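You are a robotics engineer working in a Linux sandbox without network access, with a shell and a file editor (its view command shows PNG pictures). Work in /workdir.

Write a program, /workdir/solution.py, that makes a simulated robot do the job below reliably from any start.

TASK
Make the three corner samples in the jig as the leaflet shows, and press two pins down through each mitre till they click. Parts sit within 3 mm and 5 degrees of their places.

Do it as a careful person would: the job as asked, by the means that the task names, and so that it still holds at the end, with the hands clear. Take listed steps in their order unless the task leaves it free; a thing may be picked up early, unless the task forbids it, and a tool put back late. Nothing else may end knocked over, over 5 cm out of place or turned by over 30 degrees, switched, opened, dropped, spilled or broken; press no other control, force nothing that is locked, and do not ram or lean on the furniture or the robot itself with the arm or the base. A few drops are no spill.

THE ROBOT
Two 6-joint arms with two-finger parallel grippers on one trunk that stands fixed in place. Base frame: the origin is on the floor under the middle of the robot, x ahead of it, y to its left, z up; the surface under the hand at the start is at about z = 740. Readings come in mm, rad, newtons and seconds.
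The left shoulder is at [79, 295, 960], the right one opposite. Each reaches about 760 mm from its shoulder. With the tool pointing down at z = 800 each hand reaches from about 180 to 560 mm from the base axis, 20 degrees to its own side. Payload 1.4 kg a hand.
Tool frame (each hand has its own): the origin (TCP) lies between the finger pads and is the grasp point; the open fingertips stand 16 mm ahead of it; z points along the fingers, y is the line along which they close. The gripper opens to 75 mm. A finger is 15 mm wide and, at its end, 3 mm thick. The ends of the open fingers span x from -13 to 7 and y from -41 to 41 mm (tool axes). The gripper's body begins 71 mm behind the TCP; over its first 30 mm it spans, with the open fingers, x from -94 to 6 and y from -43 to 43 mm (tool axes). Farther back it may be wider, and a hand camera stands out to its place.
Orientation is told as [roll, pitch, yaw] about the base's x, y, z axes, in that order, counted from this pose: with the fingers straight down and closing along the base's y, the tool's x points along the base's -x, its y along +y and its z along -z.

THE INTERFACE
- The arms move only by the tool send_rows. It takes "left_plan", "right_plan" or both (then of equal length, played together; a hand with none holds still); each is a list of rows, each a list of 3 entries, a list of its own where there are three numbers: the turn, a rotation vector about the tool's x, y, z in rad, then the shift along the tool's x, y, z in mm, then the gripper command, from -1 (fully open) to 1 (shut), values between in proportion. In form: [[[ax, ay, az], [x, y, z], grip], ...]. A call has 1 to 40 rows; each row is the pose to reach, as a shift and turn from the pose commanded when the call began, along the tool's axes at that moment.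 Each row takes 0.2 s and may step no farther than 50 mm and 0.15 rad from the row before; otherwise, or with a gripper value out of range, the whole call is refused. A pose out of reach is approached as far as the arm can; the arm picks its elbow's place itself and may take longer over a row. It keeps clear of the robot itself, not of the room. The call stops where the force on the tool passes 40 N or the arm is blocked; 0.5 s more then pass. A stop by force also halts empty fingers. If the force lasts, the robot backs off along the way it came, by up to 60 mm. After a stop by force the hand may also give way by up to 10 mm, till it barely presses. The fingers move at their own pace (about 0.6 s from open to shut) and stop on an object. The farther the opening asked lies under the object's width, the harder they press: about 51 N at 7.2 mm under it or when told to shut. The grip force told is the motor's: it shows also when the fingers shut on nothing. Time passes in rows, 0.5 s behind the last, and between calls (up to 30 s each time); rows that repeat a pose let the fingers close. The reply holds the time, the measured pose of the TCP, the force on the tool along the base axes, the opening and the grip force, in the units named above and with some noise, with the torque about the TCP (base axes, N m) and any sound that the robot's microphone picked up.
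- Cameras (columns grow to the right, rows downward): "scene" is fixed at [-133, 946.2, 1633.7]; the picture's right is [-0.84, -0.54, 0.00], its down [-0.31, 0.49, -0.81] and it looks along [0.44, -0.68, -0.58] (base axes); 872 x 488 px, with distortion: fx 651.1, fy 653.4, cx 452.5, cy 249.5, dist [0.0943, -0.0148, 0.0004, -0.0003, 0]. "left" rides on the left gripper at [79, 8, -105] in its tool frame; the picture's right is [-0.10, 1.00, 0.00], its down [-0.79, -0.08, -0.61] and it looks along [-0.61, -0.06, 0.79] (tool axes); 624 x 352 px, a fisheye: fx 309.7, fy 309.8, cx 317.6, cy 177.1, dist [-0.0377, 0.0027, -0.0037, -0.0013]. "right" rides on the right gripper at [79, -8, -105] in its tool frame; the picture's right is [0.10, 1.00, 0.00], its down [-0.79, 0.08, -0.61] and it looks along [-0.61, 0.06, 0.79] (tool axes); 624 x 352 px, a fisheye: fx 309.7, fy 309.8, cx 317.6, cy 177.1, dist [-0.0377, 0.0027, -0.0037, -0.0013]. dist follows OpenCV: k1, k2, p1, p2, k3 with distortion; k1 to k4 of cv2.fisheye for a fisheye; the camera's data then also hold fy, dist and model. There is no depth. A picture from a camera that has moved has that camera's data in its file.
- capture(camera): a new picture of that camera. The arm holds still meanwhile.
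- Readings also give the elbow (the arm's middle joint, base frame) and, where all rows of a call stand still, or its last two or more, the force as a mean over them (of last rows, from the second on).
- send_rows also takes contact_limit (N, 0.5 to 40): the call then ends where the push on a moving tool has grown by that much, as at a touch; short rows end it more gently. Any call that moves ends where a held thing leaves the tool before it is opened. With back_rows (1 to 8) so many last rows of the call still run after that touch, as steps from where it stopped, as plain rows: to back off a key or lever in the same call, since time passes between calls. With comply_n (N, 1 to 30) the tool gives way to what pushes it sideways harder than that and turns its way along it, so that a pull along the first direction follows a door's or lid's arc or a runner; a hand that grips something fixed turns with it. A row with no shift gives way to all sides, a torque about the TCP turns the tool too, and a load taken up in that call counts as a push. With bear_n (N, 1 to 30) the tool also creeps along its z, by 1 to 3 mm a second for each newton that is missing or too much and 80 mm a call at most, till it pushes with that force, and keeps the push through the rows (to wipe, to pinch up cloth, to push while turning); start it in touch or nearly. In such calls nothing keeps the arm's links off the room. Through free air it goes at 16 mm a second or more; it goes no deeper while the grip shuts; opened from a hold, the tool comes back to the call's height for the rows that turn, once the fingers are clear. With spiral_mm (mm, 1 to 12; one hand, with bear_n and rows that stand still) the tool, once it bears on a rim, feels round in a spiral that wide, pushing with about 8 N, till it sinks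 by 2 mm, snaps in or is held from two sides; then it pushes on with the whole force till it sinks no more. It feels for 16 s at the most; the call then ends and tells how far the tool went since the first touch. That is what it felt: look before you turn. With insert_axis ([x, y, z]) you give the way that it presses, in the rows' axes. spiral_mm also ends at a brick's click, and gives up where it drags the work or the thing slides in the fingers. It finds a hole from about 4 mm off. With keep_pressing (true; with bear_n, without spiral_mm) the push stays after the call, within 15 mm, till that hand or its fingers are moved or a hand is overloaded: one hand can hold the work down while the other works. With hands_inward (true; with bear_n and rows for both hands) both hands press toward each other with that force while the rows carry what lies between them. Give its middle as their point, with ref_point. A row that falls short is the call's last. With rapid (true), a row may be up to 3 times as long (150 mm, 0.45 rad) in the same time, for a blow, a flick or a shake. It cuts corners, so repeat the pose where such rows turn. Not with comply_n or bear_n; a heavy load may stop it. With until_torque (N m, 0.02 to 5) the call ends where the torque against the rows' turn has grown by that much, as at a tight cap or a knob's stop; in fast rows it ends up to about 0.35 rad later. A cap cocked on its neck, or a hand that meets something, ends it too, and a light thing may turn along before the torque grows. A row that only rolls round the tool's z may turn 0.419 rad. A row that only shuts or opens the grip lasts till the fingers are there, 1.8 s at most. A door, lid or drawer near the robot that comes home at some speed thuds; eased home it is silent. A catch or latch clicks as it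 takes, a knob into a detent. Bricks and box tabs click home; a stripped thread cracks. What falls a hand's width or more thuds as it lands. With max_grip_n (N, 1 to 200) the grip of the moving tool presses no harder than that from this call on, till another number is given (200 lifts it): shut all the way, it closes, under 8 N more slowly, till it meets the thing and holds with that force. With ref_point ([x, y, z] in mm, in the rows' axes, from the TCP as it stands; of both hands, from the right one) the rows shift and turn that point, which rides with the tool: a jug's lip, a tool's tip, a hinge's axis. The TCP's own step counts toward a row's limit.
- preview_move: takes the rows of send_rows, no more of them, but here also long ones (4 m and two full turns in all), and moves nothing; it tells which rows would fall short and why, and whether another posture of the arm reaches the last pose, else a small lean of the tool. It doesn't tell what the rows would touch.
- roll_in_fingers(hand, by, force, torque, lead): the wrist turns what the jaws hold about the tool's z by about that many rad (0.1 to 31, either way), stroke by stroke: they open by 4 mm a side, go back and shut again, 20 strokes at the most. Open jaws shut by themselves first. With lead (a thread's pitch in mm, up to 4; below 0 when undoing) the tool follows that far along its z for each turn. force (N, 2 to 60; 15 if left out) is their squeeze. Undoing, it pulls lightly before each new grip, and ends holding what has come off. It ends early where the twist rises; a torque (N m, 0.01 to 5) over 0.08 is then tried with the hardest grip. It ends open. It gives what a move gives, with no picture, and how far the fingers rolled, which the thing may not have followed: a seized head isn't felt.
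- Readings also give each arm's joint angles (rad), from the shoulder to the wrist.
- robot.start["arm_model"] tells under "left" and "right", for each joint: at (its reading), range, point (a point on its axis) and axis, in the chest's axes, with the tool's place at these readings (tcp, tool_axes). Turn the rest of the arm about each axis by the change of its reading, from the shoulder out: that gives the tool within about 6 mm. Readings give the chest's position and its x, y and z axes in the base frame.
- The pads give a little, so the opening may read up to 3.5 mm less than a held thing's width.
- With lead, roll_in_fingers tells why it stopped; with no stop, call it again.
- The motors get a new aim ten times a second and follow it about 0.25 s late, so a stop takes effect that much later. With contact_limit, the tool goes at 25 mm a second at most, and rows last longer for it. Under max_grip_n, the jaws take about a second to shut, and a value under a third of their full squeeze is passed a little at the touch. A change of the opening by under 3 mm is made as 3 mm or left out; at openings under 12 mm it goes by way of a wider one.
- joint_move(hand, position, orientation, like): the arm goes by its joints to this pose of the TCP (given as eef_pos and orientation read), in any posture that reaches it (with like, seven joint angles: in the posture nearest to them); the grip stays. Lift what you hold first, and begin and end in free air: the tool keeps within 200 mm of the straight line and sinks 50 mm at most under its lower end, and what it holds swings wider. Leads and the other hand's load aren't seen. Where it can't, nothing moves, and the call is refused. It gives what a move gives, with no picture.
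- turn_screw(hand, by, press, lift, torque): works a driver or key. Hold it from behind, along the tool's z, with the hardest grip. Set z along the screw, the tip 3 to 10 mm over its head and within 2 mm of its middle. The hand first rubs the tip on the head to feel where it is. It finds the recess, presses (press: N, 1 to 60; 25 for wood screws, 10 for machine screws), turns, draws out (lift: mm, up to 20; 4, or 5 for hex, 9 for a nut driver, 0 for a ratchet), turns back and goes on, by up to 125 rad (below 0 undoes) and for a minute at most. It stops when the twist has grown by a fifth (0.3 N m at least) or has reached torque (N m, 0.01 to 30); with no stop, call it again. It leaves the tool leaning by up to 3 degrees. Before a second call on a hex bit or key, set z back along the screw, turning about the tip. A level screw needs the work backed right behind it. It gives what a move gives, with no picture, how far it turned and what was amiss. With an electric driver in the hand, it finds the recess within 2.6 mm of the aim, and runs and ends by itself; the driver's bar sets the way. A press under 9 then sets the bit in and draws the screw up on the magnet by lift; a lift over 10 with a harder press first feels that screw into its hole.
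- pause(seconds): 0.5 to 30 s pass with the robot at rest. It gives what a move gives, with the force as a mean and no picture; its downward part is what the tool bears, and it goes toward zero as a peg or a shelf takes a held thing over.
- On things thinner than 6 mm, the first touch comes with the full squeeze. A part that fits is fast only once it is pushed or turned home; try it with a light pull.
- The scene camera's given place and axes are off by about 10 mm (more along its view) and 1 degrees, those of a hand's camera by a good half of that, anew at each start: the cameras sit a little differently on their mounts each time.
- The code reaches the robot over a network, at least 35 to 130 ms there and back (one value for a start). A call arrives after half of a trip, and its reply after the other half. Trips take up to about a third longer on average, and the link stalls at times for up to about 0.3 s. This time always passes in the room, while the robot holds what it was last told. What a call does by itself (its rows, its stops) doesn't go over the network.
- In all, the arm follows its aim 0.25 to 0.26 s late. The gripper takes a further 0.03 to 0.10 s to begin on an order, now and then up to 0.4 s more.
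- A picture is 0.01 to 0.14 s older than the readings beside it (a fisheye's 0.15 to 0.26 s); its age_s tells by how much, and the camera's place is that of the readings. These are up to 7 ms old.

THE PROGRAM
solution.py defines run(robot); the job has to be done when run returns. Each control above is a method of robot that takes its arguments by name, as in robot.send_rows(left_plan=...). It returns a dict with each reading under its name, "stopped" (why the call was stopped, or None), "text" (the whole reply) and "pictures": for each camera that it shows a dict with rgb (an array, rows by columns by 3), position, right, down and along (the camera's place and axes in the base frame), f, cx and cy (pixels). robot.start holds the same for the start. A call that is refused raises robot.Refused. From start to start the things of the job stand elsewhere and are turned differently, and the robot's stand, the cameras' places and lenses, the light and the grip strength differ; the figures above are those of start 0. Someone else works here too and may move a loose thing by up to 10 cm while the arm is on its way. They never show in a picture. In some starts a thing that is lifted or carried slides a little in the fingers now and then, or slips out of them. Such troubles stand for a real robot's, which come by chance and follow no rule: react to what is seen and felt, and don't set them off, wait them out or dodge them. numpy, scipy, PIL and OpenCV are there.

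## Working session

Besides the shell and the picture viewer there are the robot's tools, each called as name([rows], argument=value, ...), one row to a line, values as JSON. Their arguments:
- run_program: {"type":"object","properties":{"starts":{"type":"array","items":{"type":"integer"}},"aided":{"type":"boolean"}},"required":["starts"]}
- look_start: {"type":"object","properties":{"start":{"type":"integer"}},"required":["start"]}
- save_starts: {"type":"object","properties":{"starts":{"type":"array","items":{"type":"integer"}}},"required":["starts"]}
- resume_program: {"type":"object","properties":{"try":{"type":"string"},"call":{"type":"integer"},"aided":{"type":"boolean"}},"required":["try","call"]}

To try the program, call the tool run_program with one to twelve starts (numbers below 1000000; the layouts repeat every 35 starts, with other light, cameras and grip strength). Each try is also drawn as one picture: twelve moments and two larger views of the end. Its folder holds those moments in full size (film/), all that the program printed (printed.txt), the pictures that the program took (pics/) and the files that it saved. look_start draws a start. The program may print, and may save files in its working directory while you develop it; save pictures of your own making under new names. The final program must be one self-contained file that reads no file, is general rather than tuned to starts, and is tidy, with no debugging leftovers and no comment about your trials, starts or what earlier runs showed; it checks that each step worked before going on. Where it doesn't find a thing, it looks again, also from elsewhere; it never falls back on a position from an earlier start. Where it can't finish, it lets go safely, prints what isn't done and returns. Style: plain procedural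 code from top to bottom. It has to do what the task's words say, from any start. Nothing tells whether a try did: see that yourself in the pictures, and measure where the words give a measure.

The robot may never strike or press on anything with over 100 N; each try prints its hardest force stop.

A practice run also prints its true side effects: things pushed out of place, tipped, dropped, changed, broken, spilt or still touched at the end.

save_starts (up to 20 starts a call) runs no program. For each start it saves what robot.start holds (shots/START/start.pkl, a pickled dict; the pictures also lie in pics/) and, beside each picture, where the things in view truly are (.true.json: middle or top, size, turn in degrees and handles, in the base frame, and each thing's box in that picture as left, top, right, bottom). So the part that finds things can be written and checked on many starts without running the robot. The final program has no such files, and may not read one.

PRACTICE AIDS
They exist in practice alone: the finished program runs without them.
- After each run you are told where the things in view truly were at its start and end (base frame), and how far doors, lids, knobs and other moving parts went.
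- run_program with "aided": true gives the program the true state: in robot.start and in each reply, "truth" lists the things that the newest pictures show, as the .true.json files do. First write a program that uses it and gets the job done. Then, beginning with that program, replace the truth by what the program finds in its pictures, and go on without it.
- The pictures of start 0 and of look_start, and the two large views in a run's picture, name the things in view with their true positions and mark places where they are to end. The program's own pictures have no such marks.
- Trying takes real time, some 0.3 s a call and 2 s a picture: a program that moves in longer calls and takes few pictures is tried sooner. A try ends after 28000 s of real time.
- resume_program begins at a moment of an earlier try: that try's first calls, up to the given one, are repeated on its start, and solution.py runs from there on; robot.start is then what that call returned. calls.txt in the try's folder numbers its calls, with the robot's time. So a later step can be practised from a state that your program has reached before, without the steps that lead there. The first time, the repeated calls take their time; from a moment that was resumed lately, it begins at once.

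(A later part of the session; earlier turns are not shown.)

```bash
cd /workdir; cat src/g_legs.py
```

```text
# ---------------------------------------------------------------- getting about

def travel(hand, q):
    """Goes to joint angles on a way that is clear of things. After a stop, the arm first regains its bearings."""
    arm = S[hand]
    if arm['stopped']:
        follow(hand, between(hand, arm['q'], raised(hand, arm['q'], 60), 20))
        jump(hand, arm['q'])
    return follow(hand, route(hand, q))


def move_to(hand, T):
    q = joints_for(hand, T)
    return q is not None and travel(hand, q)


def slide_to(hand, T, step=10.0):
    path = line(hand, T, step)
    return path is not None and follow(hand, path)


def rise(hand):
    """Takes the hand up over the highest leg, while one is sought and might stand anywhere."""
    low = 150 - tool_now(hand)[2, 3]
    if low > 15 and S['seeking']:
        follow(hand, between(hand, S[hand]['q'], raised(hand, S[hand]['q'], low), 20))


def parked(hand):
    return inverse(hand, tool_pose((250, 430 * SIDE[hand], 1020), 0.5 * SIDE[hand]))


def park(hand):
    if np.abs(parked(hand) - S[hand]['q']).max() > 0.1:
        rise(hand)
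        travel(hand, parked(hand))


# ---------------------------------------------------------------- handling the legs

def fit_leg(leg, T, pictures, spread, reaches):
    """Refines a leg's pose T in located pictures; spread is its doubt along and about the board's axes."""
    others = [item for item in world_items() if item[0] is not leg['body']]
    backdrops = [seen_from(picture['pose'], others) + picture['own'] for picture in pictures]
    axes = np.kron(np.eye(2), T[:3, :3])

    def views(X):
        return [(picture, seen_from(picture['pose'], [(leg['body'], X)]) + backdrop, (0,))
                for picture, backdrop in zip(pictures, backdrops)]

    return refine(T, views, axes.T @ firmness(*spread) @ axes, reaches)


def fit_grasp(hand, picture, grasp):
    """Refines the held leg's pose in the tool's frame."""
    arm = S[hand]
    backdrop = seen_from(picture['pose'], world_items()) + seen_from(arm['mount'], hand_items(EYE, arm['gap']))
    axes = np.kron(np.eye(2), grasp[:3, :3])

    def views(X):
        return [(picture, seen_from(arm['mount'], [(arm['holds']['body'], X)]) + backdrop, (0,))]

    return refine(grasp, views, axes.T @ firmness(2, 0.4, 2, 0.01, 0.04, 0.01) @ axes, (10, 5, 3))


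def still_held(hand):
    """Tells whether the leg is still in the fingers, and measures how it sits there: it may have slid."""
    arm = S[hand]
    if arm['gap'] < 10:
        note('  LOST', arm['gap'], extra())
        arm['holds']['last seen'], arm['holds'] = tool_now(hand)[:3, 3], None
        return False
    picture = look(hand)
    fit = fit_grasp(hand, picture, arm['grasp'])
    if fit['score'] < 0.85 * arm['grasp score'] or norm(offset(fit['pose'], arm['grasp']) / np.repeat([2.5, 0.05], 3)) > 1:
        slid = [fit_grasp(hand, picture, shift((x, 0, z)) @ turned_about(PAD, (0, turn, 0)) @ arm['grasp'])
                for x, z, turn in grid([-8, 0, 8], [-4, 5], [-0.2, 0, 0.2])]
        note('  slid?', '%.2f' % fit['score'], '%.2f' % max(other['score'] for other in slid))
        fit = max([fit] + slid, key=lambda other: other['score'] + 0.06 * (other is fit))
    note('  grasp', DEV['n'], '%.2f %d' % (fit['score'], fit['due']), mm(offset(fit['pose'], arm['grasp'])))
    if fit['score'] > 0.2:
        arm['grasp'], arm['grasp score'] = fit['pose'], fit['score']
    return True


def between_pads(grasp):
    """A leg's pose in the tool's frame, once the pads have squared and centred it."""
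    k = np.abs(grasp[1, :3]).argmax()
    grasp = turned_about(PAD, np.cross(grasp[:3, k] * np.sign(grasp[1, k]), (0, 1, 0))) @ grasp
    return shift((0, -grasp[1, 3], 0)) @ grasp


def back_off(hand):
    T = tool_now(hand)
    return slide_to(hand, T @ BACK_OFF) or slide_to(hand, T @ shift((0, 0, -25)))


def pick(leg, move, fresh):
    """Grips a leg and lifts it. If it isn't there, its pose is forgotten; a fresh pose outweighs a poor close view."""
    hand, arm = move['hand'], S[move['hand']]
    arm['opening'], leg['last seen'] = move['width'] + move['from']['spread'], leg['pose'][:3, 3]
    T = tools_at(move['from'], move['grasp'])
    move_to(hand, T @ BACK_OFF)
    for _ in range(2):
        fit = fit_leg(leg, leg['pose'], [look(hand)], (3, 3, 0.3, 0.01, 0.01, 0.08), (12, 6, 3))
        note('  leg', DEV['n'], '%.2f %d' % (fit['score'], fit['due']), mm(offset(fit['pose'], leg['pose'])))
        if fit['score'] > 0.27:
            leg['pose'] = fit['pose']
        elif fit['score'] < 0.17 and not fresh:
            slide_to(hand, T @ BACK_OFF)
            leg['pose'] = None
            return False
        T = tools_at(dict(move['from'], pose=leg['pose']), move['grasp'])
        slide_to(hand, T @ shift((0, 0, -14)))
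    slide_to(hand, T)
    settle(hand, T, PAD, (1.5, 1.2, 0.03), 6)
    grasp, leg['pose'] = inv(tool_now(hand)) @ leg['pose'], None
    set_gap(hand, 0.0)
    note('  gap', arm['gap'], mm(offset(tool_now(hand), T)))
    if abs(arm['gap'] - move['width'] + 1) > 3.5:
        set_gap(hand, move['width'] + move['from']['spread'])
        back_off(hand)
        return False
    arm.update({'holds': leg, 'grasp': between_pads(grasp), 'grasp score': 0.4, 'width': move['width']})
    slide_to(hand, shift(move['from']['way'][0]) @ T)
    return still_held(hand)


def carry_to(hand, T):
    return slide_to(hand, T @ inv(S[hand]['grasp']))


def held_pose(hand):
    return tool_now(hand) @ S[hand]['grasp']


def leading(hand, point, force):
    """How far the joints' aims have to lead for a point of the tool to push with that force."""
    return board_jacobian(hand, point)[:3].T @ force / STIFFNESS * 1.13e-3


def shake(hand, point, miss, force):
    """Presses a point of the tool down lightly and urges it to all sides with a force, most of all against its miss."""
    arm = S[hand]
    sink = np.linalg.solve(board_jacobian(hand, point), [0, 0, -1, 0, 0, 0]) * [0, 1, 1, 0, 0, 0]
    middle = arm['q'] + leading(hand, point, np.r_[np.clip(-0.35 * miss[:2], -1.2, 1.2), -1.5])
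    middle += SLIDING_LAG * np.sign(sink) * (np.abs(sink) > 0.0007)
    circle = [middle + leading(hand, point, [-force * np.cos(a), force * np.sin(a), 0]) for a in np.arange(9) * np.pi / 4]
    aims = [arm['aim'], middle] + circle + [middle]
    send(hand, [q for a, b in zip(aims, aims[1:]) for q in between(hand, a, b, 45, 0.14)])


def hover(hand, T, point, within):
    """Brings the held leg to T, with most care for one point of it."""
    carry_to(hand, T)
    settle(hand, T @ inv(S[hand]['grasp']), apply(S[hand]['grasp'], point), (within, 1.5, 0.015), 8)


def enter_pocket(hand, place, aside):
    """Leads the held upright's foot into its pocket. Tells whether it will slide home when it is let go."""
    home, foot = seat(S[hand]['holds']), (0, 0, -50)
    hover(hand, shift((aside - 0.5, 0.5, 49)) @ home, foot, 0.8)
    carry_to(hand, shift((aside - 0.5, 0, 36)) @ home)
    for force in (1.5, 1.5, 2.5, 2.5, 0):
        miss = apply(held_pose(hand), foot) - apply(home, foot)
        note('  foot', miss, S[hand]['force'], legtruth(hand))
        if miss[2] < 39.3:
            carry_to(hand, place['pose'])
            return True
        if force:
            shake(hand, apply(S[hand]['grasp'], foot), miss - (aside, 0, 0), force)
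    return miss[2] < 43.2 and norm(miss[:2]) < 4


def enter_channel(hand, place, aside):
    """Lowers the held lying leg into its channel, or onto the near edge of it. Tells whether it got there."""
    foot, goal = (0, 0, -9), shift((aside / 2, 0, 0)) @ place['pose']
    lift = goal[2, 3] - seat(S[hand]['holds'])[2, 3]
    hover(hand, shift((0, 1, max(14 - lift, 4.5))) @ goal, foot, 0.6)
    note('  above', mm(offset(held_pose(hand), goal)))
    carry_to(hand, shift((0, 0.5, -1)) @ goal)
    for force in (1.5, 1.5, 0):
        miss = apply(held_pose(hand), foot) - apply(goal, foot)
        note('  down', 'tilt %.0f lift %.1f' % (np.degrees(place['tilt']), lift), miss, S[hand]['force'], legtruth(hand))
        if miss[2] < 2 and miss[0] < 2:
            return True
        if force:
            shake(hand, apply(S[hand]['grasp'], foot), miss, force)
    return miss[2] + lift < 11 and abs(miss[0]) < 4


def tip_in(hand):
    """Pushes the top of a lying leg that leans in its channel upright, with the tip of the nearer finger."""
    T = tool_now(hand)
    tip = np.array([0.3, -np.sign(T[0, 1]) * S[hand]['gap'] / 2, 16])
    for x, z in ((-9.5, 109.5), (-7, 111)):
        goal = apply(S['jig'], (JIG_X + x, apply(T, tip)[1], z))
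        any(slide_to(hand, pose(rot_y(-more) @ T[:3, :3], goal) @ shift(-tip), 3) for more in np.arange(0, 0.2, 0.035))
        note('  tip', apply(tool_now(hand), tip) - (JIG_X, 0, 0), legtruth(hand))


def seat_guesses(leg):
    """Poses in which a leg may be left in its seat or stuck above it."""
    if leg['kind'] == 'upright':
        return [shift(lift * UP) @ seat(leg) for lift in range(0, 43, 7)]
    return [seat(leg) @ pose(rot_y(-tilt), (x, 0, lift))
            for tilt, x, lift in ((0, 0, 0), (0.2, -1.5, 5.5), (0.42, -2, 5.3), (0.65, -1.5, 4), (-0.25, 0.4, 1.7), (0, 0, 6))]


def check_seat(leg, pictures):
    """Looks, from more sides while that is unclear, whether the leg is all the way down in its seat, or stuck above it."""
    guesses, leg['pose'] = seat_guesses(leg), seat(leg)
    for _ in range(3):
        look_for(apply(leg['pose'], LEG_SPOTS[::20] @ LIKE_UPRIGHT[leg['kind']][:3, :3]) * (1, 1, 0) + SAMPLE_TOP * UP, 170, pictures)
        fits = [fit_leg(leg, guess, pictures, (0.3, 0.5, 0.6, 0.008, 0.015, 0.008), (5, 3)) for guess in guesses]
        home = [norm(offset(fit['pose'], guesses[0]) / [2.5, 2.5, 2.2, 0.05, 0.09, 0.05]) < 1 for fit in fits]
        yes, no = [max([fit['score'] for fit, there in zip(fits, home) if there == side], default=0) for side in (True, False)]
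        note('  sits', DEV['n'], np.array([fit['score'] for fit in fits]), np.array(home) * 1, mm(offset(fits[0]['pose'], guesses[0])), legtruth(None, leg))
        if max(yes, no) > 0.3 and abs(yes - no) > 0.07:
            break
    leg['seated'] = yes > max(no - 0.03, 0.22)
    leg['pose'] = guesses[0] if leg['seated'] else max(fits, key=lambda fit: fit['score'])['pose'] if no > 0.27 else None


def put(hand, wanted):
    """Sets the held leg down at a place or, where that cannot be done, at a resting place."""
    arm, leg, place = S[hand], S[hand]['holds'], wanted
    for attempt, aside in enumerate((0, 0, -2.5, 2.5, 0, 0)):
        place = destination(hand, place if attempt < 4 else None)
        if place is None:
            break
        for k, step in enumerate(place['way'][::-1]):
            (slide_to if k else move_to)(hand, shift(step) @ place['pose'] @ inv(arm['grasp']))
            if not still_held(hand):
                return
        if destination(hand, place) is not place:
            continue
        if 'seat' in place:
            reached = (enter_pocket if leg['kind'] == 'upright' else enter_channel)(hand, place, aside)
        else:
            hover(hand, shift(12 * UP) @ place['pose'], (0, 0, -45 * (leg['kind'] == 'upright')), 3)
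            carry_to(hand, shift(-1.5 * UP) @ place['pose'])
            reached = held_pose(hand)[2, 3] < place['pose'][2, 3] + 5
        if reached:
            break
        send(hand, [arm['q']])
        carry_to(hand, shift(12 * UP) @ held_pose(hand))
    send(hand, [arm['q']])
    leg['pose'] = held_pose(hand)
    leg['last seen'], arm['holds'] = leg['pose'][:3, 3], None
    set_gap(hand, arm['width'] + (place['spread'] if place else 14))
    note('  open', legtruth(hand, leg))
    if place and 'tilt' in place and leg['pose'][2, 3] > seat(leg)[2, 3] + 3.5:
        tip_in(hand)
    back_off(hand)
    if place and 'seat' in place:
        check_seat(leg, [look(hand)])
    else:
        fit = fit_leg(leg, leg['pose'], [look(hand)], (3, 3, 3, 0.05, 0.05, 0.05), (12, 6, 3))
        note('  rests', DEV['n'], '%.2f %d' % (fit['score'], fit['due']), mm(offset(fit['pose'], leg['pose'])))
        leg['pose'] = at_rest(fit['pose']) if fit['score'] > 0.24 and 'seat' not in wanted else None


def seat_leg(leg):
    """Brings a leg to its seat, by as many moves as that takes."""
    for _ in range(8):
        fresh = leg['pose'] is None
        if fresh:
            find_again(leg)
        move = None if leg['pose'] is None or leg['seated'] else plan_move(leg)
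        note(leg['kind'], leg['colour'], 't %.0f' % S['reply']['clock'], move and describe(leg, move))
        if move is None:
            return
        park(OTHER[move['hand']])
        if pick(leg, move, fresh):
            put(move['hand'], move['to'])
        if leg['seated']:
            return
```

```bash
cd /workdir; cat src/h_pins.py; cat dev/hooks.py; cat dev/truth.py; cat t58.py; cat exp/e10.py; cat exp/e8.py
```

```text
# ---------------------------------------------------------------- seeing the pins

def summit(scores):
    """The place of the highest score, to a fraction of a cell, and that score."""
    i, j = np.array(np.unravel_index(scores[1:-1, 1:-1].argmax(), np.array(scores.shape) - 2)) + 1
    trios = scores[i - 1:i + 2, j], scores[i, j - 1:j + 2]
    return np.array([i, j]) + [np.clip((a - c) / min(a - 2 * b + c, -1e-6) / 2, -0.5, 0.5) for a, b, c in trios], scores[i, j]


def tip_scores(picture, centre, along):
    """How well a thin bar that runs along a direction ends at each half pixel about centre."""
    v, u = np.meshgrid(np.arange(-24, 24.1, 0.5), np.arange(-18, 18.1, 0.5), indexing='ij')
    uv = centre + v[..., None] * along + u[..., None] * [along[1], -along[0]]
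    patch = sample(picture['soft'], uv)
    stands_out = norm((patch - median_filter(patch, (1, 23, 1))) @ (np.eye(3) * 2 - 1 / 3))
    _, who, material, _ = cast(seen_from(picture['pose'], world_items()) + picture['own'], pixel_rays(picture, uv.reshape(-1, 2)))
    seen = cv2.erode((material == MATERIAL['blue']).reshape(u.shape).astype(np.uint8), np.ones((5, 13), np.uint8)) * 1.0
    v, u = np.meshgrid(np.arange(-9, 9.1, 0.5), np.arange(-4.5, 4.6, 0.5), indexing='ij')
    bar, flanks = np.exp(-(u / 1.5) ** 2), (np.abs(u) > 2.4) * 1.0
    end, shaft, beyond, beside = [correlate(stands_out * seen, w) / (correlate(seen, w) + 0.1 * w.sum()) for w in (
        bar * (v < 0) * (v > -3.1), bar * (v < 0), bar * (v > 0) * (v < 3.1), flanks * (v < 3))]
    scores = np.minimum(end, 1.3 * shaft) - beyond + 0.5 * (np.minimum(shaft, 1.3 * end) - 2 * beside)
    return (scores * cv2.erode(seen, np.ones((9, 1), np.uint8)))[20:-20, 18:-18]


def correct_tip(pin, rates, miss, noise):
    """Takes a measurement into what is known of a held pin's tip."""
    gain = pin['doubt'] @ rates.T @ np.linalg.inv(rates @ pin['doubt'] @ rates.T + noise ** 2 * np.eye(len(miss)))
    pin['tip'], pin['doubt'] = pin['tip'] + gain @ miss, pin['doubt'] - gain @ rates @ pin['doubt']


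def loosen_tip(pin, across, along):
    shank = np.outer(*[unit(pin['tip'] - pin['head'])] * 2)
    pin['doubt'] = pin['doubt'] + across ** 2 * (np.eye(3) - shank) + along ** 2 * shank


def see_tip(hand, pin, picture):
    """Measures the held pin's tip against the blue of the board. Tells whether it was seen."""
    view = inv(S[hand]['mount'])
    end = pin['tip'] - 1.0 * unit(pin['tip'] - pin['head'])  # the very point is too thin to show
    centre, head = project(picture, apply(view, [end, pin['head']]))
    along = unit(centre - head)
    rates = np.array([along, [along[1], -along[0]]]) @ (project(picture, apply(view, end + 0.01 * np.eye(3))) - centre).T / 0.01
    place, score = summit(tip_scores(picture, centre, along))
    print('    tip', DEV['n'], place / 2 - [14, 9], '%.0f' % score)
    DEV.setdefault('out', []).append((DEV['n'], end, None))
    if score > 10:
        correct_tip(pin, rates, place / 2 - [14, 9], 0.3)
    return score > 10


def see_hole(picture, name, pin):
    """Measures a hole in a sample's top, unless the hand or the pin hides it."""
    view, hole = inv(picture['pose']), S['holes'][name]
    shank = project(picture, apply(view @ picture['tool'], np.linspace(pin['head'], pin['tip'], 20)))
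    hidden = cast(picture['own'], unit(apply(view, hole + grid([-2.5, 2.5], [-2.5, 2.5], [0]))))[1].max() >= 0
    if hidden or norm(shank - project(picture, apply(view, hole))).min() < 6.5:
        return
    patch = sample(picture['soft'], project(picture, apply(view, hole + grid(*[np.arange(-4, 4.1, 0.25)] * 2, [0]))))
    odd = (norm(patch - np.median(patch, 0)) / norm(np.median(patch, 0))).reshape(33, 33)
    place, strength = summit((cv2.GaussianBlur(odd, (0, 0), 2.5) - cv2.GaussianBlur(odd, (0, 0), 7))[8:-8, 8:-8])
    if strength > 0.06 and np.abs(place - 8).max() < 7.4:
        S['holes'][name] = hole + np.r_[place * 0.25 - 2, 0] * min(strength / 0.2, 0.85)
    print('    hole', DEV['n'], place * 0.25 - 2, '%.2f' % strength, (S['holes'][name] - [JIG_X, STATION_Y[name[0]] + HOLES_Y[name[1]], 0])[:2])


# ---------------------------------------------------------------- handling the pins

HEAD_IN_HAND = np.array([1.5, 0.0, 11.5])
SHOULDER = np.eye(6)[1]


def pin_posture(hand, head, pitches, heights, gap):
    """The best cost, yaw and pitch for a tool that has a pin's head at a place; the cost is endless if there is none."""
    world, best = obstacles(), (np.inf, 0.0, 0.0)
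    towards = head - apply(inv(S['board']), (60, 300 * SIDE[hand], 0))
    for pitch, turn in grid(pitches, [0, 0.3, -0.3, 0.6, -0.6, 1.0, -1.0]):
        yaw = np.arctan2(towards[1], towards[0]) + turn
        T = tool_pose(head, yaw, pitch) @ shift(-HEAD_IN_HAND)
        cost = 4 * pitch ** 2 + 0.3 * turn ** 2 + 0.3 * yaw ** 2
        if cost < best[0]:
            way = [joints_for(hand, shift(height * UP) @ T) for height in heights]
            cost += np.inf if any(q is None for q in way) else max(map(posture_cost, way))
        if cost < best[0] and clearance(world, hand_solids(shift(min(heights) * UP) @ T, gap)) > 3:
            best = cost, yaw, pitch
    return best


def take_pin(hand, k, yaw, pitch):
    """Draws a pin from the strip by its head. Gives what is known of it in the tool's frame, or None."""
    arm, top = S[hand], PIN_PLACES[k]
    arm['opening'] = 14.0
    T = tool_pose(top, yaw, pitch) @ shift(-HEAD_IN_HAND)
    move_to(hand, shift(30 * UP) @ T)
    look(hand)
    slide_to(hand, T)
    for _ in range(2):
        settle(hand, T, HEAD_IN_HAND, (0.8, 0.8, 0.02), 6)
        tool = look(hand)['tool']
    head, tip = apply(inv(tool), [top, top - PIN_LENGTH * UP]) * [1, 0, 1]
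    set_gap(hand, 0.0)
    slide_to(hand, shift(22 * UP) @ T, 5)
    print('  pin', k, 'gap', arm['gap'], apply(inv(tool), top))
    if not 1.0 < arm['gap'] < 5:
        return None
    S['pins'][k] = None
    pin = {'head': head, 'tip': tip, 'doubt': np.zeros((3, 3))}
    loosen_tip(pin, 1.5, 0.4)
    return pin


def inspect_pin(hand, pin, T, y):
    """Holds the pin, turned as T is, before the blue between the strip and the jig and measures its tip."""
    ray = T[:3, :3] @ unit(pin['tip'] - S[hand]['mount'][:3, 3])
    for distance in (85, 110):
        tip = np.array([-8, y + 50 * ray[1], 0]) - distance * ray
        if move_to(hand, pose(T[:3, :3], tip) @ shift(-pin['tip'])) and see_tip(hand, pin, look(hand)):
            return True
    return False


def shoulder_fall(hand, point):
    """The way that a point of the tool rises with the shoulder, for each mm of height, and the mm that it sinks per rad."""
    rate = board_jacobian(hand, point)[:3, 1]
    return rate / rate[2], -rate[2]


def aim_pin(hand, pin, name, R, aside):
    """Holds the pin's tip where the shoulder alone will bring it down on the hole. Gives the tip's height."""
    for attempt in range(9):
        picture = look(hand)
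        see_hole(picture, name, pin)
        tip, slope = apply(picture['tool'], pin['tip']), shoulder_fall(hand, pin['tip'])[0]
        miss = S['holes'][name] + aside + 4.5 * slope - tip
        across = (miss - slope * miss[2])[:2]
        if attempt == 8 or norm(across) < 0.3 + 0.04 * attempt and abs(miss[2]) < 2.5:
            print('    aimed', attempt, DEV['n'], across)
            return tip[2] - SAMPLE_TOP
        goal = pose(R, apply(tool_now(hand), pin['tip']) + miss) @ shift(-pin['tip'])
        settle(hand, goal, pin['tip'], (0.3, 1.8, 0.06), 6, slope)
        send(hand, [S[hand]['q']])


def dip(hand, point, depth):
    """Lowers a point of the tool by the shoulder alone, softly."""
    arm = S[hand]
    leads = np.linspace(max(arm['lag'][1], SLIDING_LAG[1]), SLIDING_LAG[1] + depth / shoulder_fall(hand, point)[1], int(depth / 1.5) + 2)
    send(hand, [arm['aim'] + SHOULDER * (lead - arm['lag'][1]) for lead in leads])


def enter_hole(hand, pin, name, R, aside):
    """Sets the held pin's tip on its hole. Tells whether it went in; if not, it is lifted off again."""
    move_to(hand, pose(R, S['holes'][name] + 16 * UP) @ shift(-pin['tip']))
    dip(hand, pin['tip'], aim_pin(hand, pin, name, R, aside) + 4)
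    for _ in range(2):
        tool = look(hand)['tool']
        miss = apply(tool, pin['tip']) - S['holes'][name]
        print('   dip', DEV['n'], miss, S[hand]['lag'][1], [t for t in pin_truth() if t[0][2] > 855])
        if not -2.8 < miss[2] < -1.2:
            break
        dip(hand, pin['tip'], 4.5)
    if miss[2] < -2.8:
        return True
    correct_tip(pin, tool[2:3, :3], -miss[2:], 0.4)
    loosen_tip(pin, 0.8, 0.1)
    send(hand, [S[hand]['q'] - SHOULDER * (SLIDING_LAG[1] + 12 / shoulder_fall(hand, pin['tip'])[1])] * 2)
    return False


def pushing(hand, point, force):
    """How far the joints' aims have to lead for a point of the tool to push down with that force."""
    return -board_jacobian(hand, point)[2] * force / 1000 / STIFFNESS * 1.13


def sink_pin(hand, pin, name, R):
    """Leads the entered pin on through the mitre, swaying it where it catches. Gives its head's height at the end."""
    arm, hole = S[hand], S['holes'][name]
    T = pose(R, hole) @ shift(-pin['head'])
    slide_to(hand, shift(18 * UP) @ T, 3)
    slide_to(hand, shift(10 * UP) @ T, 3)
    for turn in range(13):
        head = apply(look(hand)['tool'], pin['head']) - hole
        print('   sink', turn, head, arm['force'], [t for t in pin_truth() if t[0][2] > 853])
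        if head[2] < 13.5 or turn == 12:
            return head[2]
        radius = 1.0 + 0.2 * turn
        path = [joints_for(hand, shift((radius * np.cos(a), radius * np.sin(a), head[2] - 2)) @ T) for a in (turn + np.array([0.5, 1])) * 2.1]
        follow(hand, path, pushing(hand, pin['head'], 2.5))


def push_down(hand, T, point):
    """Pushes harder and harder with a point of the tool that is at T. Tells whether a click was heard."""
    arm, q = S[hand], joints_for(hand, T)
    lead = pushing(hand, point, 1.0)
    for force in (4, 8, 12, 16, 20, 24, 28, 32):
        send(hand, between(hand, arm['aim'], q + lead * force, 6) + [q + lead * force])
        print('   push', force, apply(tool_now(hand), point) - apply(T, point), arm['force'], arm['gap'], extra())
        if 'snap' in S['reply']['text']:
            break
    clicked = 'snap' in S['reply']['text']
    send(hand, between(hand, arm['aim'], joints_for(hand, shift(-5 * UP) @ T), 20))
    return clicked


def press_pin(hand, name, height, yaw, pitch):
    """Presses a standing pin home with the shut fingertips. Tells whether it clicked."""
    arm, hole = S[hand], S['holes'][name]
    spot = np.array([min(0.3 + 16 * pitch, 5.6), 0, 16])
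    T = tool_pose(hole, yaw, pitch) @ shift(-spot)
    slide_to(hand, shift((height + 8) * UP) @ T)
    set_gap(hand, 0.0)
    for _ in range(2):
        look(hand)
        settle(hand, shift((height + 3.5) * UP) @ T, spot, (0.7, 1.5, 0.03), 6)
    clicked = push_down(hand, shift((height - 2) * UP) @ T, spot)
    slide_to(hand, shift(22 * UP) @ T)
    return clicked


def set_pin(name, pitches=np.arange(0, 0.91, 0.1)):
    hole = S['holes'][name]
    (cost, yaw, pitch), hand = min((pin_posture(hand, hole + PIN_LENGTH * UP, pitches, (-14, 16), 12), hand) for hand in HANDS)
    park(HANDS[hand == 'left'])
    (_, pick_yaw, _), k = min((pin_posture(hand, top, [pitch], (0, 30), 14), k) for k, top in enumerate(S['pins']) if top is not None)
    print('pin', name, hand, 'cost %.1f yaw %.2f pitch %.2f' % (cost, yaw, pitch), 't', S['reply']['clock'])
    arm, pin = S[hand], take_pin(hand, k, pick_yaw, pitch)
    R = tool_pose(hole, yaw, pitch)[:3, :3]
    for attempt in range(8):
        inspect_pin(hand, pin, tool_pose(hole, pick_yaw, pitch), PIN_PLACES[k][1])
        if enter_hole(hand, pin, name, R, np.zeros(3)):
            break
    else:
        return False
    height = sink_pin(hand, pin, name, R)
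    T = pose(R, S['holes'][name] + height * UP) @ shift(-pin['head'])
    settle(hand, T, pin['head'], (0.6, 2, 0.05), 4)
    print('   centred', apply(look(hand)['tool'], pin['head']) - S['holes'][name], [t for t in pin_truth() if t[0][2] > 851])
    clicked = push_down(hand, shift(-2 * UP) @ T, pin['head'])
    height = apply(look(hand)['tool'], pin['head'])[2] - SAMPLE_TOP
    print('   after', DEV['n'], height, [t for t in pin_truth() if t[0][2] > 851])
    send(hand, [arm['q']])
    set_gap(hand, 12.0)
    print('   open', extra())
    slide_to(hand, shift(6 * UP) @ T)
    if not clicked:
        clicked = press_pin(hand, name, height, yaw, pitch)
    look(hand)
    print('   clicked', clicked, DEV['n'], [t for t in pin_truth() if t[0][2] > 851])
    return clicked
import pickle,time,sys
cv2.setNumThreads(1)
np.set_printoptions(precision=2,suppress=True,linewidth=200)
DEV=dict(n=0)
_locate=locate
def locate(hand,picture):
    t=time.process_time(); e=tool_now(hand); p=_locate(hand,picture); DEV['n']+=1; x=offset(p['tool'],e)
    d={k:v for k,v in p.items() if k not in('soft','own')}; a=S[hand]
    pickle.dump(dict(pic=d,hand=hand,tag=DEV.get('tag',''),gap=a['gap'],mount=a['mount'],q=a['q'],holds=a['holds'] and (a['holds'].get('kind'),a['holds'].get('colour')),grasp=a.get('grasp'),board=S['board'],jig=S['jig'],
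        legs=[(l['kind'],l['colour'],l['pose']) for l in S['legs']],truth=DEV.get('truth')),open('c%03d.pkl'%DEV['n'],'wb'))
    if DEV.get('v',1): print('  pic',DEV['n'],hand[0],'%.2f %d'%(p['fit']['score'],p['fit']['due']),x[:3],x[3:]*1e3,'%.1fs'%(time.process_time()-t))
    return p
def capture(camera):
    r=S['robot'].capture(camera=camera); DEV['truth']=r.get('truth'); return prepared(r['pictures'][camera])
def deg(T): return Rotation.from_matrix(T[:3,:3]).as_euler('xyz',degrees=True)
def go(hand,T,step=35):
    q=joints_for(hand,T); ok=follow(hand,between(hand,S[hand]['q'],q,step))
    if not ok: print('GO',S['reply']['stopped'],S['reply']['text'][:200])
def extra(): return ' | '.join(l for l in S['reply']['text'].split('\n') if not l.startswith(('left_','right_','chest','clock','left joints','right joints')))
_print=print
def print(*a,**k):
    with open('log.txt','a') as f: _print(*a,**k,file=f)
def resumed(robot,path):
    S.clear(); S.update(pickle.load(open('/workdir/runs/'+path+'/S.pkl','rb'))); S['robot']=robot; S['reply']=robot.start; build_models()
    for l in S['legs']: l['body']=S['leg body'][l['kind'],l['colour']]
def save_state():
    pickle.dump({k:v for k,v in S.items() if k not in('robot','reply')},open('S.pkl','wb'))
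def pin_truth():
    return [(t['centre'],t['tilt']) for t in DEV['truth'] or [] if t['name']=='corner pin']
note=print
def mm(x): return np.round(x*[1,1,1,1e3,1e3,1e3],1)
def describe(leg,m):
    T=tools_at(m['from'],m['grasp']); G=tools_at(m['to'],m['grasp'])
    return '%s n%d c%.1f w%.0f skew%.1f from %s %s to %s %s %s'%(m['hand'],m['moves'],m['cost'],m['width'],m['from']['cost'],T[:3,3].round(),T[:3,2],G[:3,3].round(),G[:3,2],'seat%.1f'%m['to']['cost'] if 'seat' in m['to'] else 'rest')
exec(open('/workdir/dev/truth.py').read())
def peek(hand):
    if DEV.get('aided'): DEV['truth']=S['robot'].capture(camera=hand).get('truth')
def legtruth(hand,leg=None):
    if not DEV.get('aided'): return ''
    if hand: peek(hand)
    leg=leg or S[hand]['holds']; B=DEV['B']; at=held_pose(hand)[:3,3] if leg['pose'] is None else leg['pose'][:3,3]
    ts=[t for t in DEV['truth'] if leg['kind'] in t['name']]
    if not ts: return 'unseen'
    t=min(ts,key=lambda t:norm(apply(B,t['centre'])-at)); j=[u for u in DEV['truth'] if 'jig' in u['name']]
    return '| true %s y%d t%d %s'%((apply(B,t['centre'])-seat(leg)[:3,3]-(-.4,0,.5)).round().astype(int),t['yaw']+90,t['tilt'],' '.join('JIG %s %d'%((apply(B,u['centre'])-(60,0,49)).round().astype(int),u['tilt']) for u in j if u['tilt'] or norm(apply(B,u['centre'])[:2]-(60,0))>1.5))
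def start_dev(robot):
    DEV['v']=0; th=robot.start.get('truth')
    if th: DEV.update(aided=True,B=inv(truth_board(th)))
import json,pickle
def truth_legs(things,board):
    """leg dicts from a truth list (colours by order, fallen legs guessed)"""
    legs=[]; n={'upright':0,'lying':0}
    for t in things:
        if 'sample leg' not in t['name']: continue
        kind=t['name'].split()[0]; colour=('black','grey','red')[n[kind]%3]; n[kind]+=1
        R=rot_z(np.radians(t['yaw']+90))
        if t['tilt']>5: R=R@rot_y(np.radians(t['tilt']))
        T=inv(board)@pose(R,t['centre'])
        legs.append({'kind':kind,'colour':colour,'body':S['leg body'][kind,colour],'pose':T})
    return legs
def truth_board(things):
    t=[t for t in things if 'job board' in t['name']][0]
    return pose(rot_z(np.radians(t['yaw']+90)),(t['centre'][0],t['centre'][1],749))
def all_truth(s):
    out=json.load(open(f'/workdir/shots/{s}/pics/000_scene.true.json'))['things']
    for c in ('left','right'):
        for t in json.load(open(f'/workdir/shots/{s}/pics/000_{c}.true.json'))['things']:
            if not any(u['name']==t['name'] and u['centre']==t['centre'] for u in out): out.append(t)
    return out
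exec(open("dev/off.py").read()); build_models()
def setup(run):
    s=int(run.split('start')[1]); th=all_truth(s%35); S.update(seeking=False,jig=EYE,pins=list(PIN_PLACES),board=truth_board(th))
    poses=pickle.load(open(f'runs/{run}/found.pkl','rb'))
    S['legs']=[{'kind':k,'colour':c,'body':S['leg body'][k,c],'pose':None} for k in LEG_AXES for c in LEG_COLOURS]
    for l,T in zip(S['legs'],poses): l['pose']=T
    for h in HANDS: S[h]={'seen':[],'holds':None,'stand':S['board']}
def show(m): return 'NONE' if m is None else '%s%d/%.1f%s'%(m['hand'][0],m['moves'],m['cost'],'S' if m['from']['cost'] else '')
if __name__=='__main__':
  for run in sys.argv[1:]:
    setup(run)
    for leg in S['legs']:
        if leg['pose'] is None: print('not found'); continue
        t=time.time(); m=plan_move(leg); print(run,leg['kind'],leg['colour'],show(m),'%.0fs'%(time.time()-t),*([leg['pose'][:3].round(2).tolist()] if m is None else []))
        leg['pose']=seat(leg)
def run(robot):
    DEV['v']=0; begin(robot); survey()
    note([(l['kind'][0],l['colour'],l['pose'] is not None and l['pose'][:3,3].round()) for l in S['legs']])
    for leg in S['legs']: seat_leg(leg)
    for h in HANDS: park(h)
    save_state(); _print('seated',[int(l['seated']) for l in S['legs']],'t',S['reply']['clock'])
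def run(robot):
    resumed(robot,'013_start5'); DEV['v']=0
    for l in S['legs']: l['pose']=seat(l)
    S['holes']={(c,k):np.array([JIG_X,STATION_Y[c]+HOLES_Y[k],SAMPLE_TOP]) for k in (0,1) for c in LEG_COLOURS}
    for name in S['holes']:
        if not set_pin(name,*([np.array([0.55])] if name[1] else [])): break
    for h in HANDS: park(h)
    pickle.dump(DEV['out'],open('out.pkl','wb'))
```

View /workdir/start0/pics/000_scene.png

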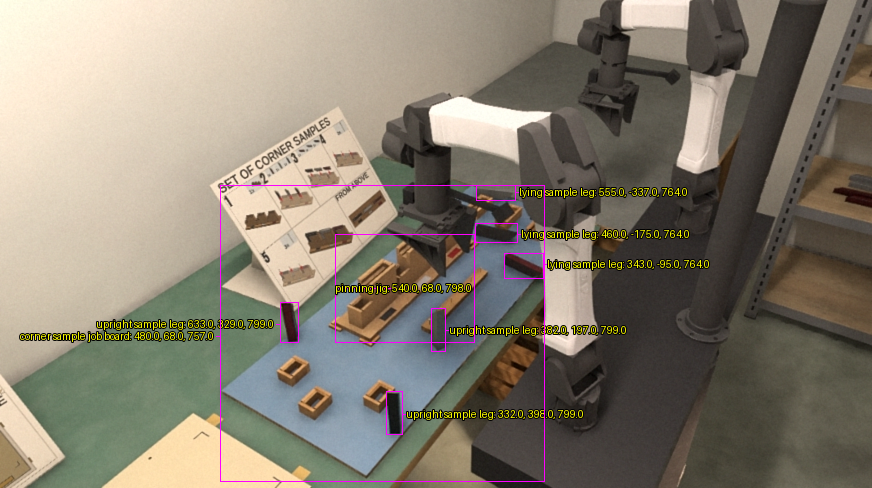

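```bash
cd /workdir; cat dev/off.py; cat L; cat t20.py; cat ov.py; ls runs
```

```text
import os
os.environ['OMP_NUM_THREADS']=os.environ['OPENBLAS_NUM_THREADS']='1'
import glob,sys,time,pickle,json
exec(compile(''.join(open(f).read() for f in sorted(glob.glob('/workdir/src/*.py'))),'src','exec')); exec(open('/workdir/dev/truth.py').read())
np.set_printoptions(precision=2,suppress=True,linewidth=200); cv2.setNumThreads(1)
class Fake:
    def __init__(s,n): s.start=pickle.load(open(f'/workdir/shots/{n}/start.pkl','rb'))
def load(run,idx=None):
    """pictures of a run"""
    if 'board body' not in S: build_models()
    S.update(jig=EYE,pins=list(PIN_PLACES)); pics=[]
    for f in sorted(glob.glob(f'/workdir/runs/{run}/c[0-9]*.pkl')):
        if idx is not None and int(f[-7:-4]) not in idx: continue
        d=pickle.load(open(f,'rb')); p=prepared(d['pic']); p['own']=seen_from(d['mount'],hand_items(EYE,d['gap'])); p['tag']=d['tag']; p['n']=int(f[-7:-4]); p['d']=d
        if d['holds']: p['own']+=seen_from(d['mount'],[(S['leg body'][d['holds']],d['grasp'])])
        pics.append(p); S['board']=d['board']
    S['legs']=[{'kind':k,'colour':c,'body':S['leg body'][k,c],'pose':None} for k in LEG_AXES for c in LEG_COLOURS]
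    return pics
def layout_truth(s):
    th=all_truth(s%35); return truth_legs(th,truth_board(th)),[t for t in th if 'sample leg' in t['name']]
def draw(p,items,scale=1,colour=(0,255,0)):
    im=cv2.resize((255*(p['rgb'][:,:,::-1]/255.)**0.75).astype(np.uint8),None,fx=scale,fy=scale,interpolation=cv2.INTER_CUBIC)
    its=seen_from(p['pose'],items)
    for b,T in its:
        P=apply(T,b['points']); ok=cast(its+p['own'],unit(P))[0]>norm(P)-0.7
        for u,v in (project(p,P[ok])+0.5)*scale-0.5: cv2.circle(im,(int(round(u)),int(round(v))),0,colour,-1)
    return im
def run_truth(run):
    th=pickle.load(open(f'/workdir/runs/{run}/truth.pkl','rb')); return truth_legs(th,truth_board(th)),[t for t in th if 'sample leg' in t['name']]
DEV=dict(n=0); note=lambda *a,**k: None
def extra(): return ''
def mm(x): return np.round(x*[1,1,1,1e3,1e3,1e3],1)
#!/bin/bash
# L [run prefix] : log of a run (default: the last)
d=$(ls -d /workdir/runs/${1}* | tail -1); cat $d/log.txt; tail -n 12 $d/printed.txt
import sys,time
exec(open("dev/off.py").read())
exec(open('dev/truth.py').read())
np.set_printoptions(precision=1,suppress=True,linewidth=200)
build_models()
for s in map(int,sys.argv[1:]):
    th=all_truth(s); S.update(seeking=False,jig=EYE,pins=list(PIN_PLACES),board=truth_board(th)); S['legs']=truth_legs(th,S['board'])
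    for h in HANDS: S[h]={'seen':[],'holds':None,'stand':S['board']}
    out=[]
    for kind in ('upright','lying'):
        for leg in sorted([l for l in S['legs'] if l['kind']==kind],key=lambda l:LEG_COLOURS.index(l['colour'])):
            t=time.time(); m=plan_move(leg); t=time.time()-t
            if m is None: out.append('NONE(%.0fs)'%t)
            else:
                out.append('%s%d/%.1f%s%s(%.0fs)'%(m['hand'][0],m['moves'],m['cost'],'S' if m['from']['cost'] else '',' t%.0f'%np.degrees(m['to']['tilt']) if 'tilt' in m['to'] else '',t))
            leg['pose']=seat(leg)
    print(s,S['board'][:2,3],' '.join(out),flush=True)
# ov.py cols scale run[:idx,idx..] ... : pictures (upright) with the believed model drawn on
exec(open('/workdir/dev/off.py').read())
cols=int(sys.argv[1]); sc=float(sys.argv[2]); ims=[]; crop=None; plain=False
for a in sys.argv[3:]:
    if a=='plain': plain=True; continue
    if a=='lines': plain=False; continue
    if ':' not in a: crop=list(map(int,a.split(','))); continue
    run,idx=a.split(':'); run=os.path.basename(glob.glob('/workdir/runs/'+run+'*')[0]) if '_' in run else run
    for n in map(int,idx.split(',')):
        p=load(run,[n])[0]; d=p['d']
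        items=[(S['board body'],EYE),(S['jig body'],EYE)]+[(S['leg body'][k,c],T) for k,c,T in d['legs'] if T is not None]
        if d['holds']: items.append((S['leg body'][d['holds']],p['tool']@d['grasp'])); p['own']=p['own'][:-1]
        im=draw(p,[] if plain else items,sc)[::-1,::-1]
        if crop: im=im[int(crop[1]*sc):int(crop[3]*sc),int(crop[0]*sc):int(crop[2]*sc)]
        im=np.ascontiguousarray(im); cv2.putText(im,'%s %d'%(run[-3:],n),(3,14),0,0.5,(0,255,255),1); ims.append(im)
h=max(i.shape[0] for i in ims); w=max(i.shape[1] for i in ims); M=np.zeros(((len(ims)+cols-1)//cols*h,cols*w,3),np.uint8)
for k,i in enumerate(ims): M[k//cols*h:k//cols*h+i.shape[0],k%cols*w:k%cols*w+i.shape[1]]=i
cv2.imwrite('/workdir/tmp/o.png',M)
002_start1
005_start0
006_start0
007_start3
007_start5
007_start7
008_start10
009_start10
010_start12
011_start12
012_start12
013_start5
014_start5
015_start5
016_start5
017_start5
018_start5
019_start5
020_start5
021_start101
021_start104
021_start71
021_start72
021_start77
021_start78
021_start83
021_start85
021_start89
021_start91
021_start95
021_start97
022_start105
022_start106
022_start108
022_start109
022_start110
022_start111
023_start105
023_start111
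023_start116
023_start119
024_start105
024_start111
024_start116
024_start119
```

```bash
cd /workdir; grep -h "heard" runs/020_start5/log.txt | head -5; grep -h "dip\|aimed\|^pin\|clicked" runs/020_start5/log.txt | cut -c1-150 | head -60; cat dev/sub.py dev/lint.py
```

```text
   push 8 [-2.37  0.57 -3.68] [ 0.  -0.4  7.5] 0.0 heard: snap
   push 8 [-1.25  0.4  -1.56] [-1.2  0.   7.1] 0.0 heard: snap
   push 8 [-1.42  0.53 -0.35] [1.6 0.5 9.3] 0.0 heard: snap
   push 8 [-3.11 -0.93 -4.04] [-0.3  0.2  6.8] 0.0 heard: snap
   push 12 [-8.69  1.4  -7.27] [-1.  -0.5 11.6] 0.0 heard: snap
pin ('red', 0) right cost 0.7 yaw 0.30 pitch 0.40 t 235.8
    aimed 4 9 [-0.12 -0.15]
   dip 10 [-0.37 -0.07 -2.52] 0.016638328668314717 [([489.0, -14.0, 870.0], 3)]
   dip 11 [-0.93 -0.47 -4.33] 0.021448423863050015 [([488.0, -14.0, 867.0], 3)]
   clicked True 20 []
pin ('grey', 0) left cost 0.3 yaw 0.19 pitch 0.20 t 331.1
    aimed 3 28 [-0.   -0.03]
   dip 29 [-0.94  0.38 -1.8 ] 0.019923446516618037 [([490.0, 111.0, 871.0], 1)]
   dip 30 [-1.57  0.59 -4.79] 0.017220165919916264 [([490.0, 111.0, 868.0], 2)]
   clicked True 40 []
pin ('black', 0) left cost 0.1 yaw 0.16 pitch 0.10 t 405.2
    aimed 3 48 [0.01 0.04]
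   dip 49 [-1.84  0.22 -6.52] 0.006916492260987006 [([489.0, 236.0, 867.0], 3)]
   clicked True 57 []
pin ('red', 1) right cost 1.3 yaw 0.28 pitch 0.55 t 485.2
    aimed 1 63 [-0.15  0.27]
   dip 64 [ 0.2  -0.18  0.15] 0.024665695126571796 [([491.0, -22.0, 873.0], 3)]
    aimed 8 74 [-0.21  0.45]
   dip 75 [ 0.58 -0.13  0.06] 0.020477086865661298 [([492.0, -22.0, 873.0], 1)]
    aimed 6 83 [-0.15  0.11]
   dip 84 [0.36 0.15 0.06] 0.0205174655707685 [([492.0, -22.0, 873.0], 3)]
    aimed 1 87 [ 0.23 -0.19]
   dip 88 [-1.88 -1.04 -4.87] 0.01370289351594356 [([489.0, -23.0, 868.0], 3)]
   clicked True 100 []
pin ('grey', 1) left cost 1.3 yaw -0.13 pitch 0.55 t 669.0
    aimed 7 112 [0.03 0.03]
   dip 113 [-0.91  0.4  -2.12] 0.01624573324456202 [([490.0, 102.0, 871.0], 1)]
   dip 114 [-1.8   0.85 -6.08] 0.01433356038947986 [([490.0, 102.0, 867.0], 1)]
   clicked True 132 []
pin ('black', 1) left cost 1.2 yaw -0.16 pitch 0.55 t 788.1
    aimed 4 141 [-0.12 -0.28]
   dip 142 [-1.38  0.38 -4.82] 0.011957064597847011 [([490.0, 226.0, 868.0], 5)]
   clicked True 149 []
def sub(f,a,b):
    f=f if '/' in f else 'src/'+f
    s=open('/workdir/'+f).read(); assert s.count(a)==1,(f,a,s.count(a)); open('/workdir/'+f,'w').write(s.replace(a,b))
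import ast,builtins,sys,symtable
src=open('/workdir/solution.py').read()
if "truth.py" in src: src+='\n'+open('/workdir/dev/truth.py').read()
top=symtable.symtable(src,'s','exec')
known={s.get_name() for s in top.get_symbols() if s.is_assigned() or s.is_imported() or s.is_namespace()}|set(dir(builtins))
used=set()
def walk(t):
    for s in t.get_symbols():
        if s.is_referenced() and (s.is_global() or t is top):
            used.add(s.get_name())
            if s.get_name() not in known: print('undefined',s.get_name(),'in',t.get_name())
        if t is not top and t.get_type()=='function' and s.is_local() and not s.is_referenced() and not s.get_name().startswith(('_','.')) and len(sys.argv)>1:
            if not any(c.lookup(s.get_name()).is_free() for c in t.get_children() if s.get_name() in c.get_identifiers()): print('unused local',s.get_name(),'in',t.get_name())
    for c in t.get_children(): walk(c)
walk(top)
if len(sys.argv)>1: print('unused',sorted(known-used-set(dir(builtins))))
```

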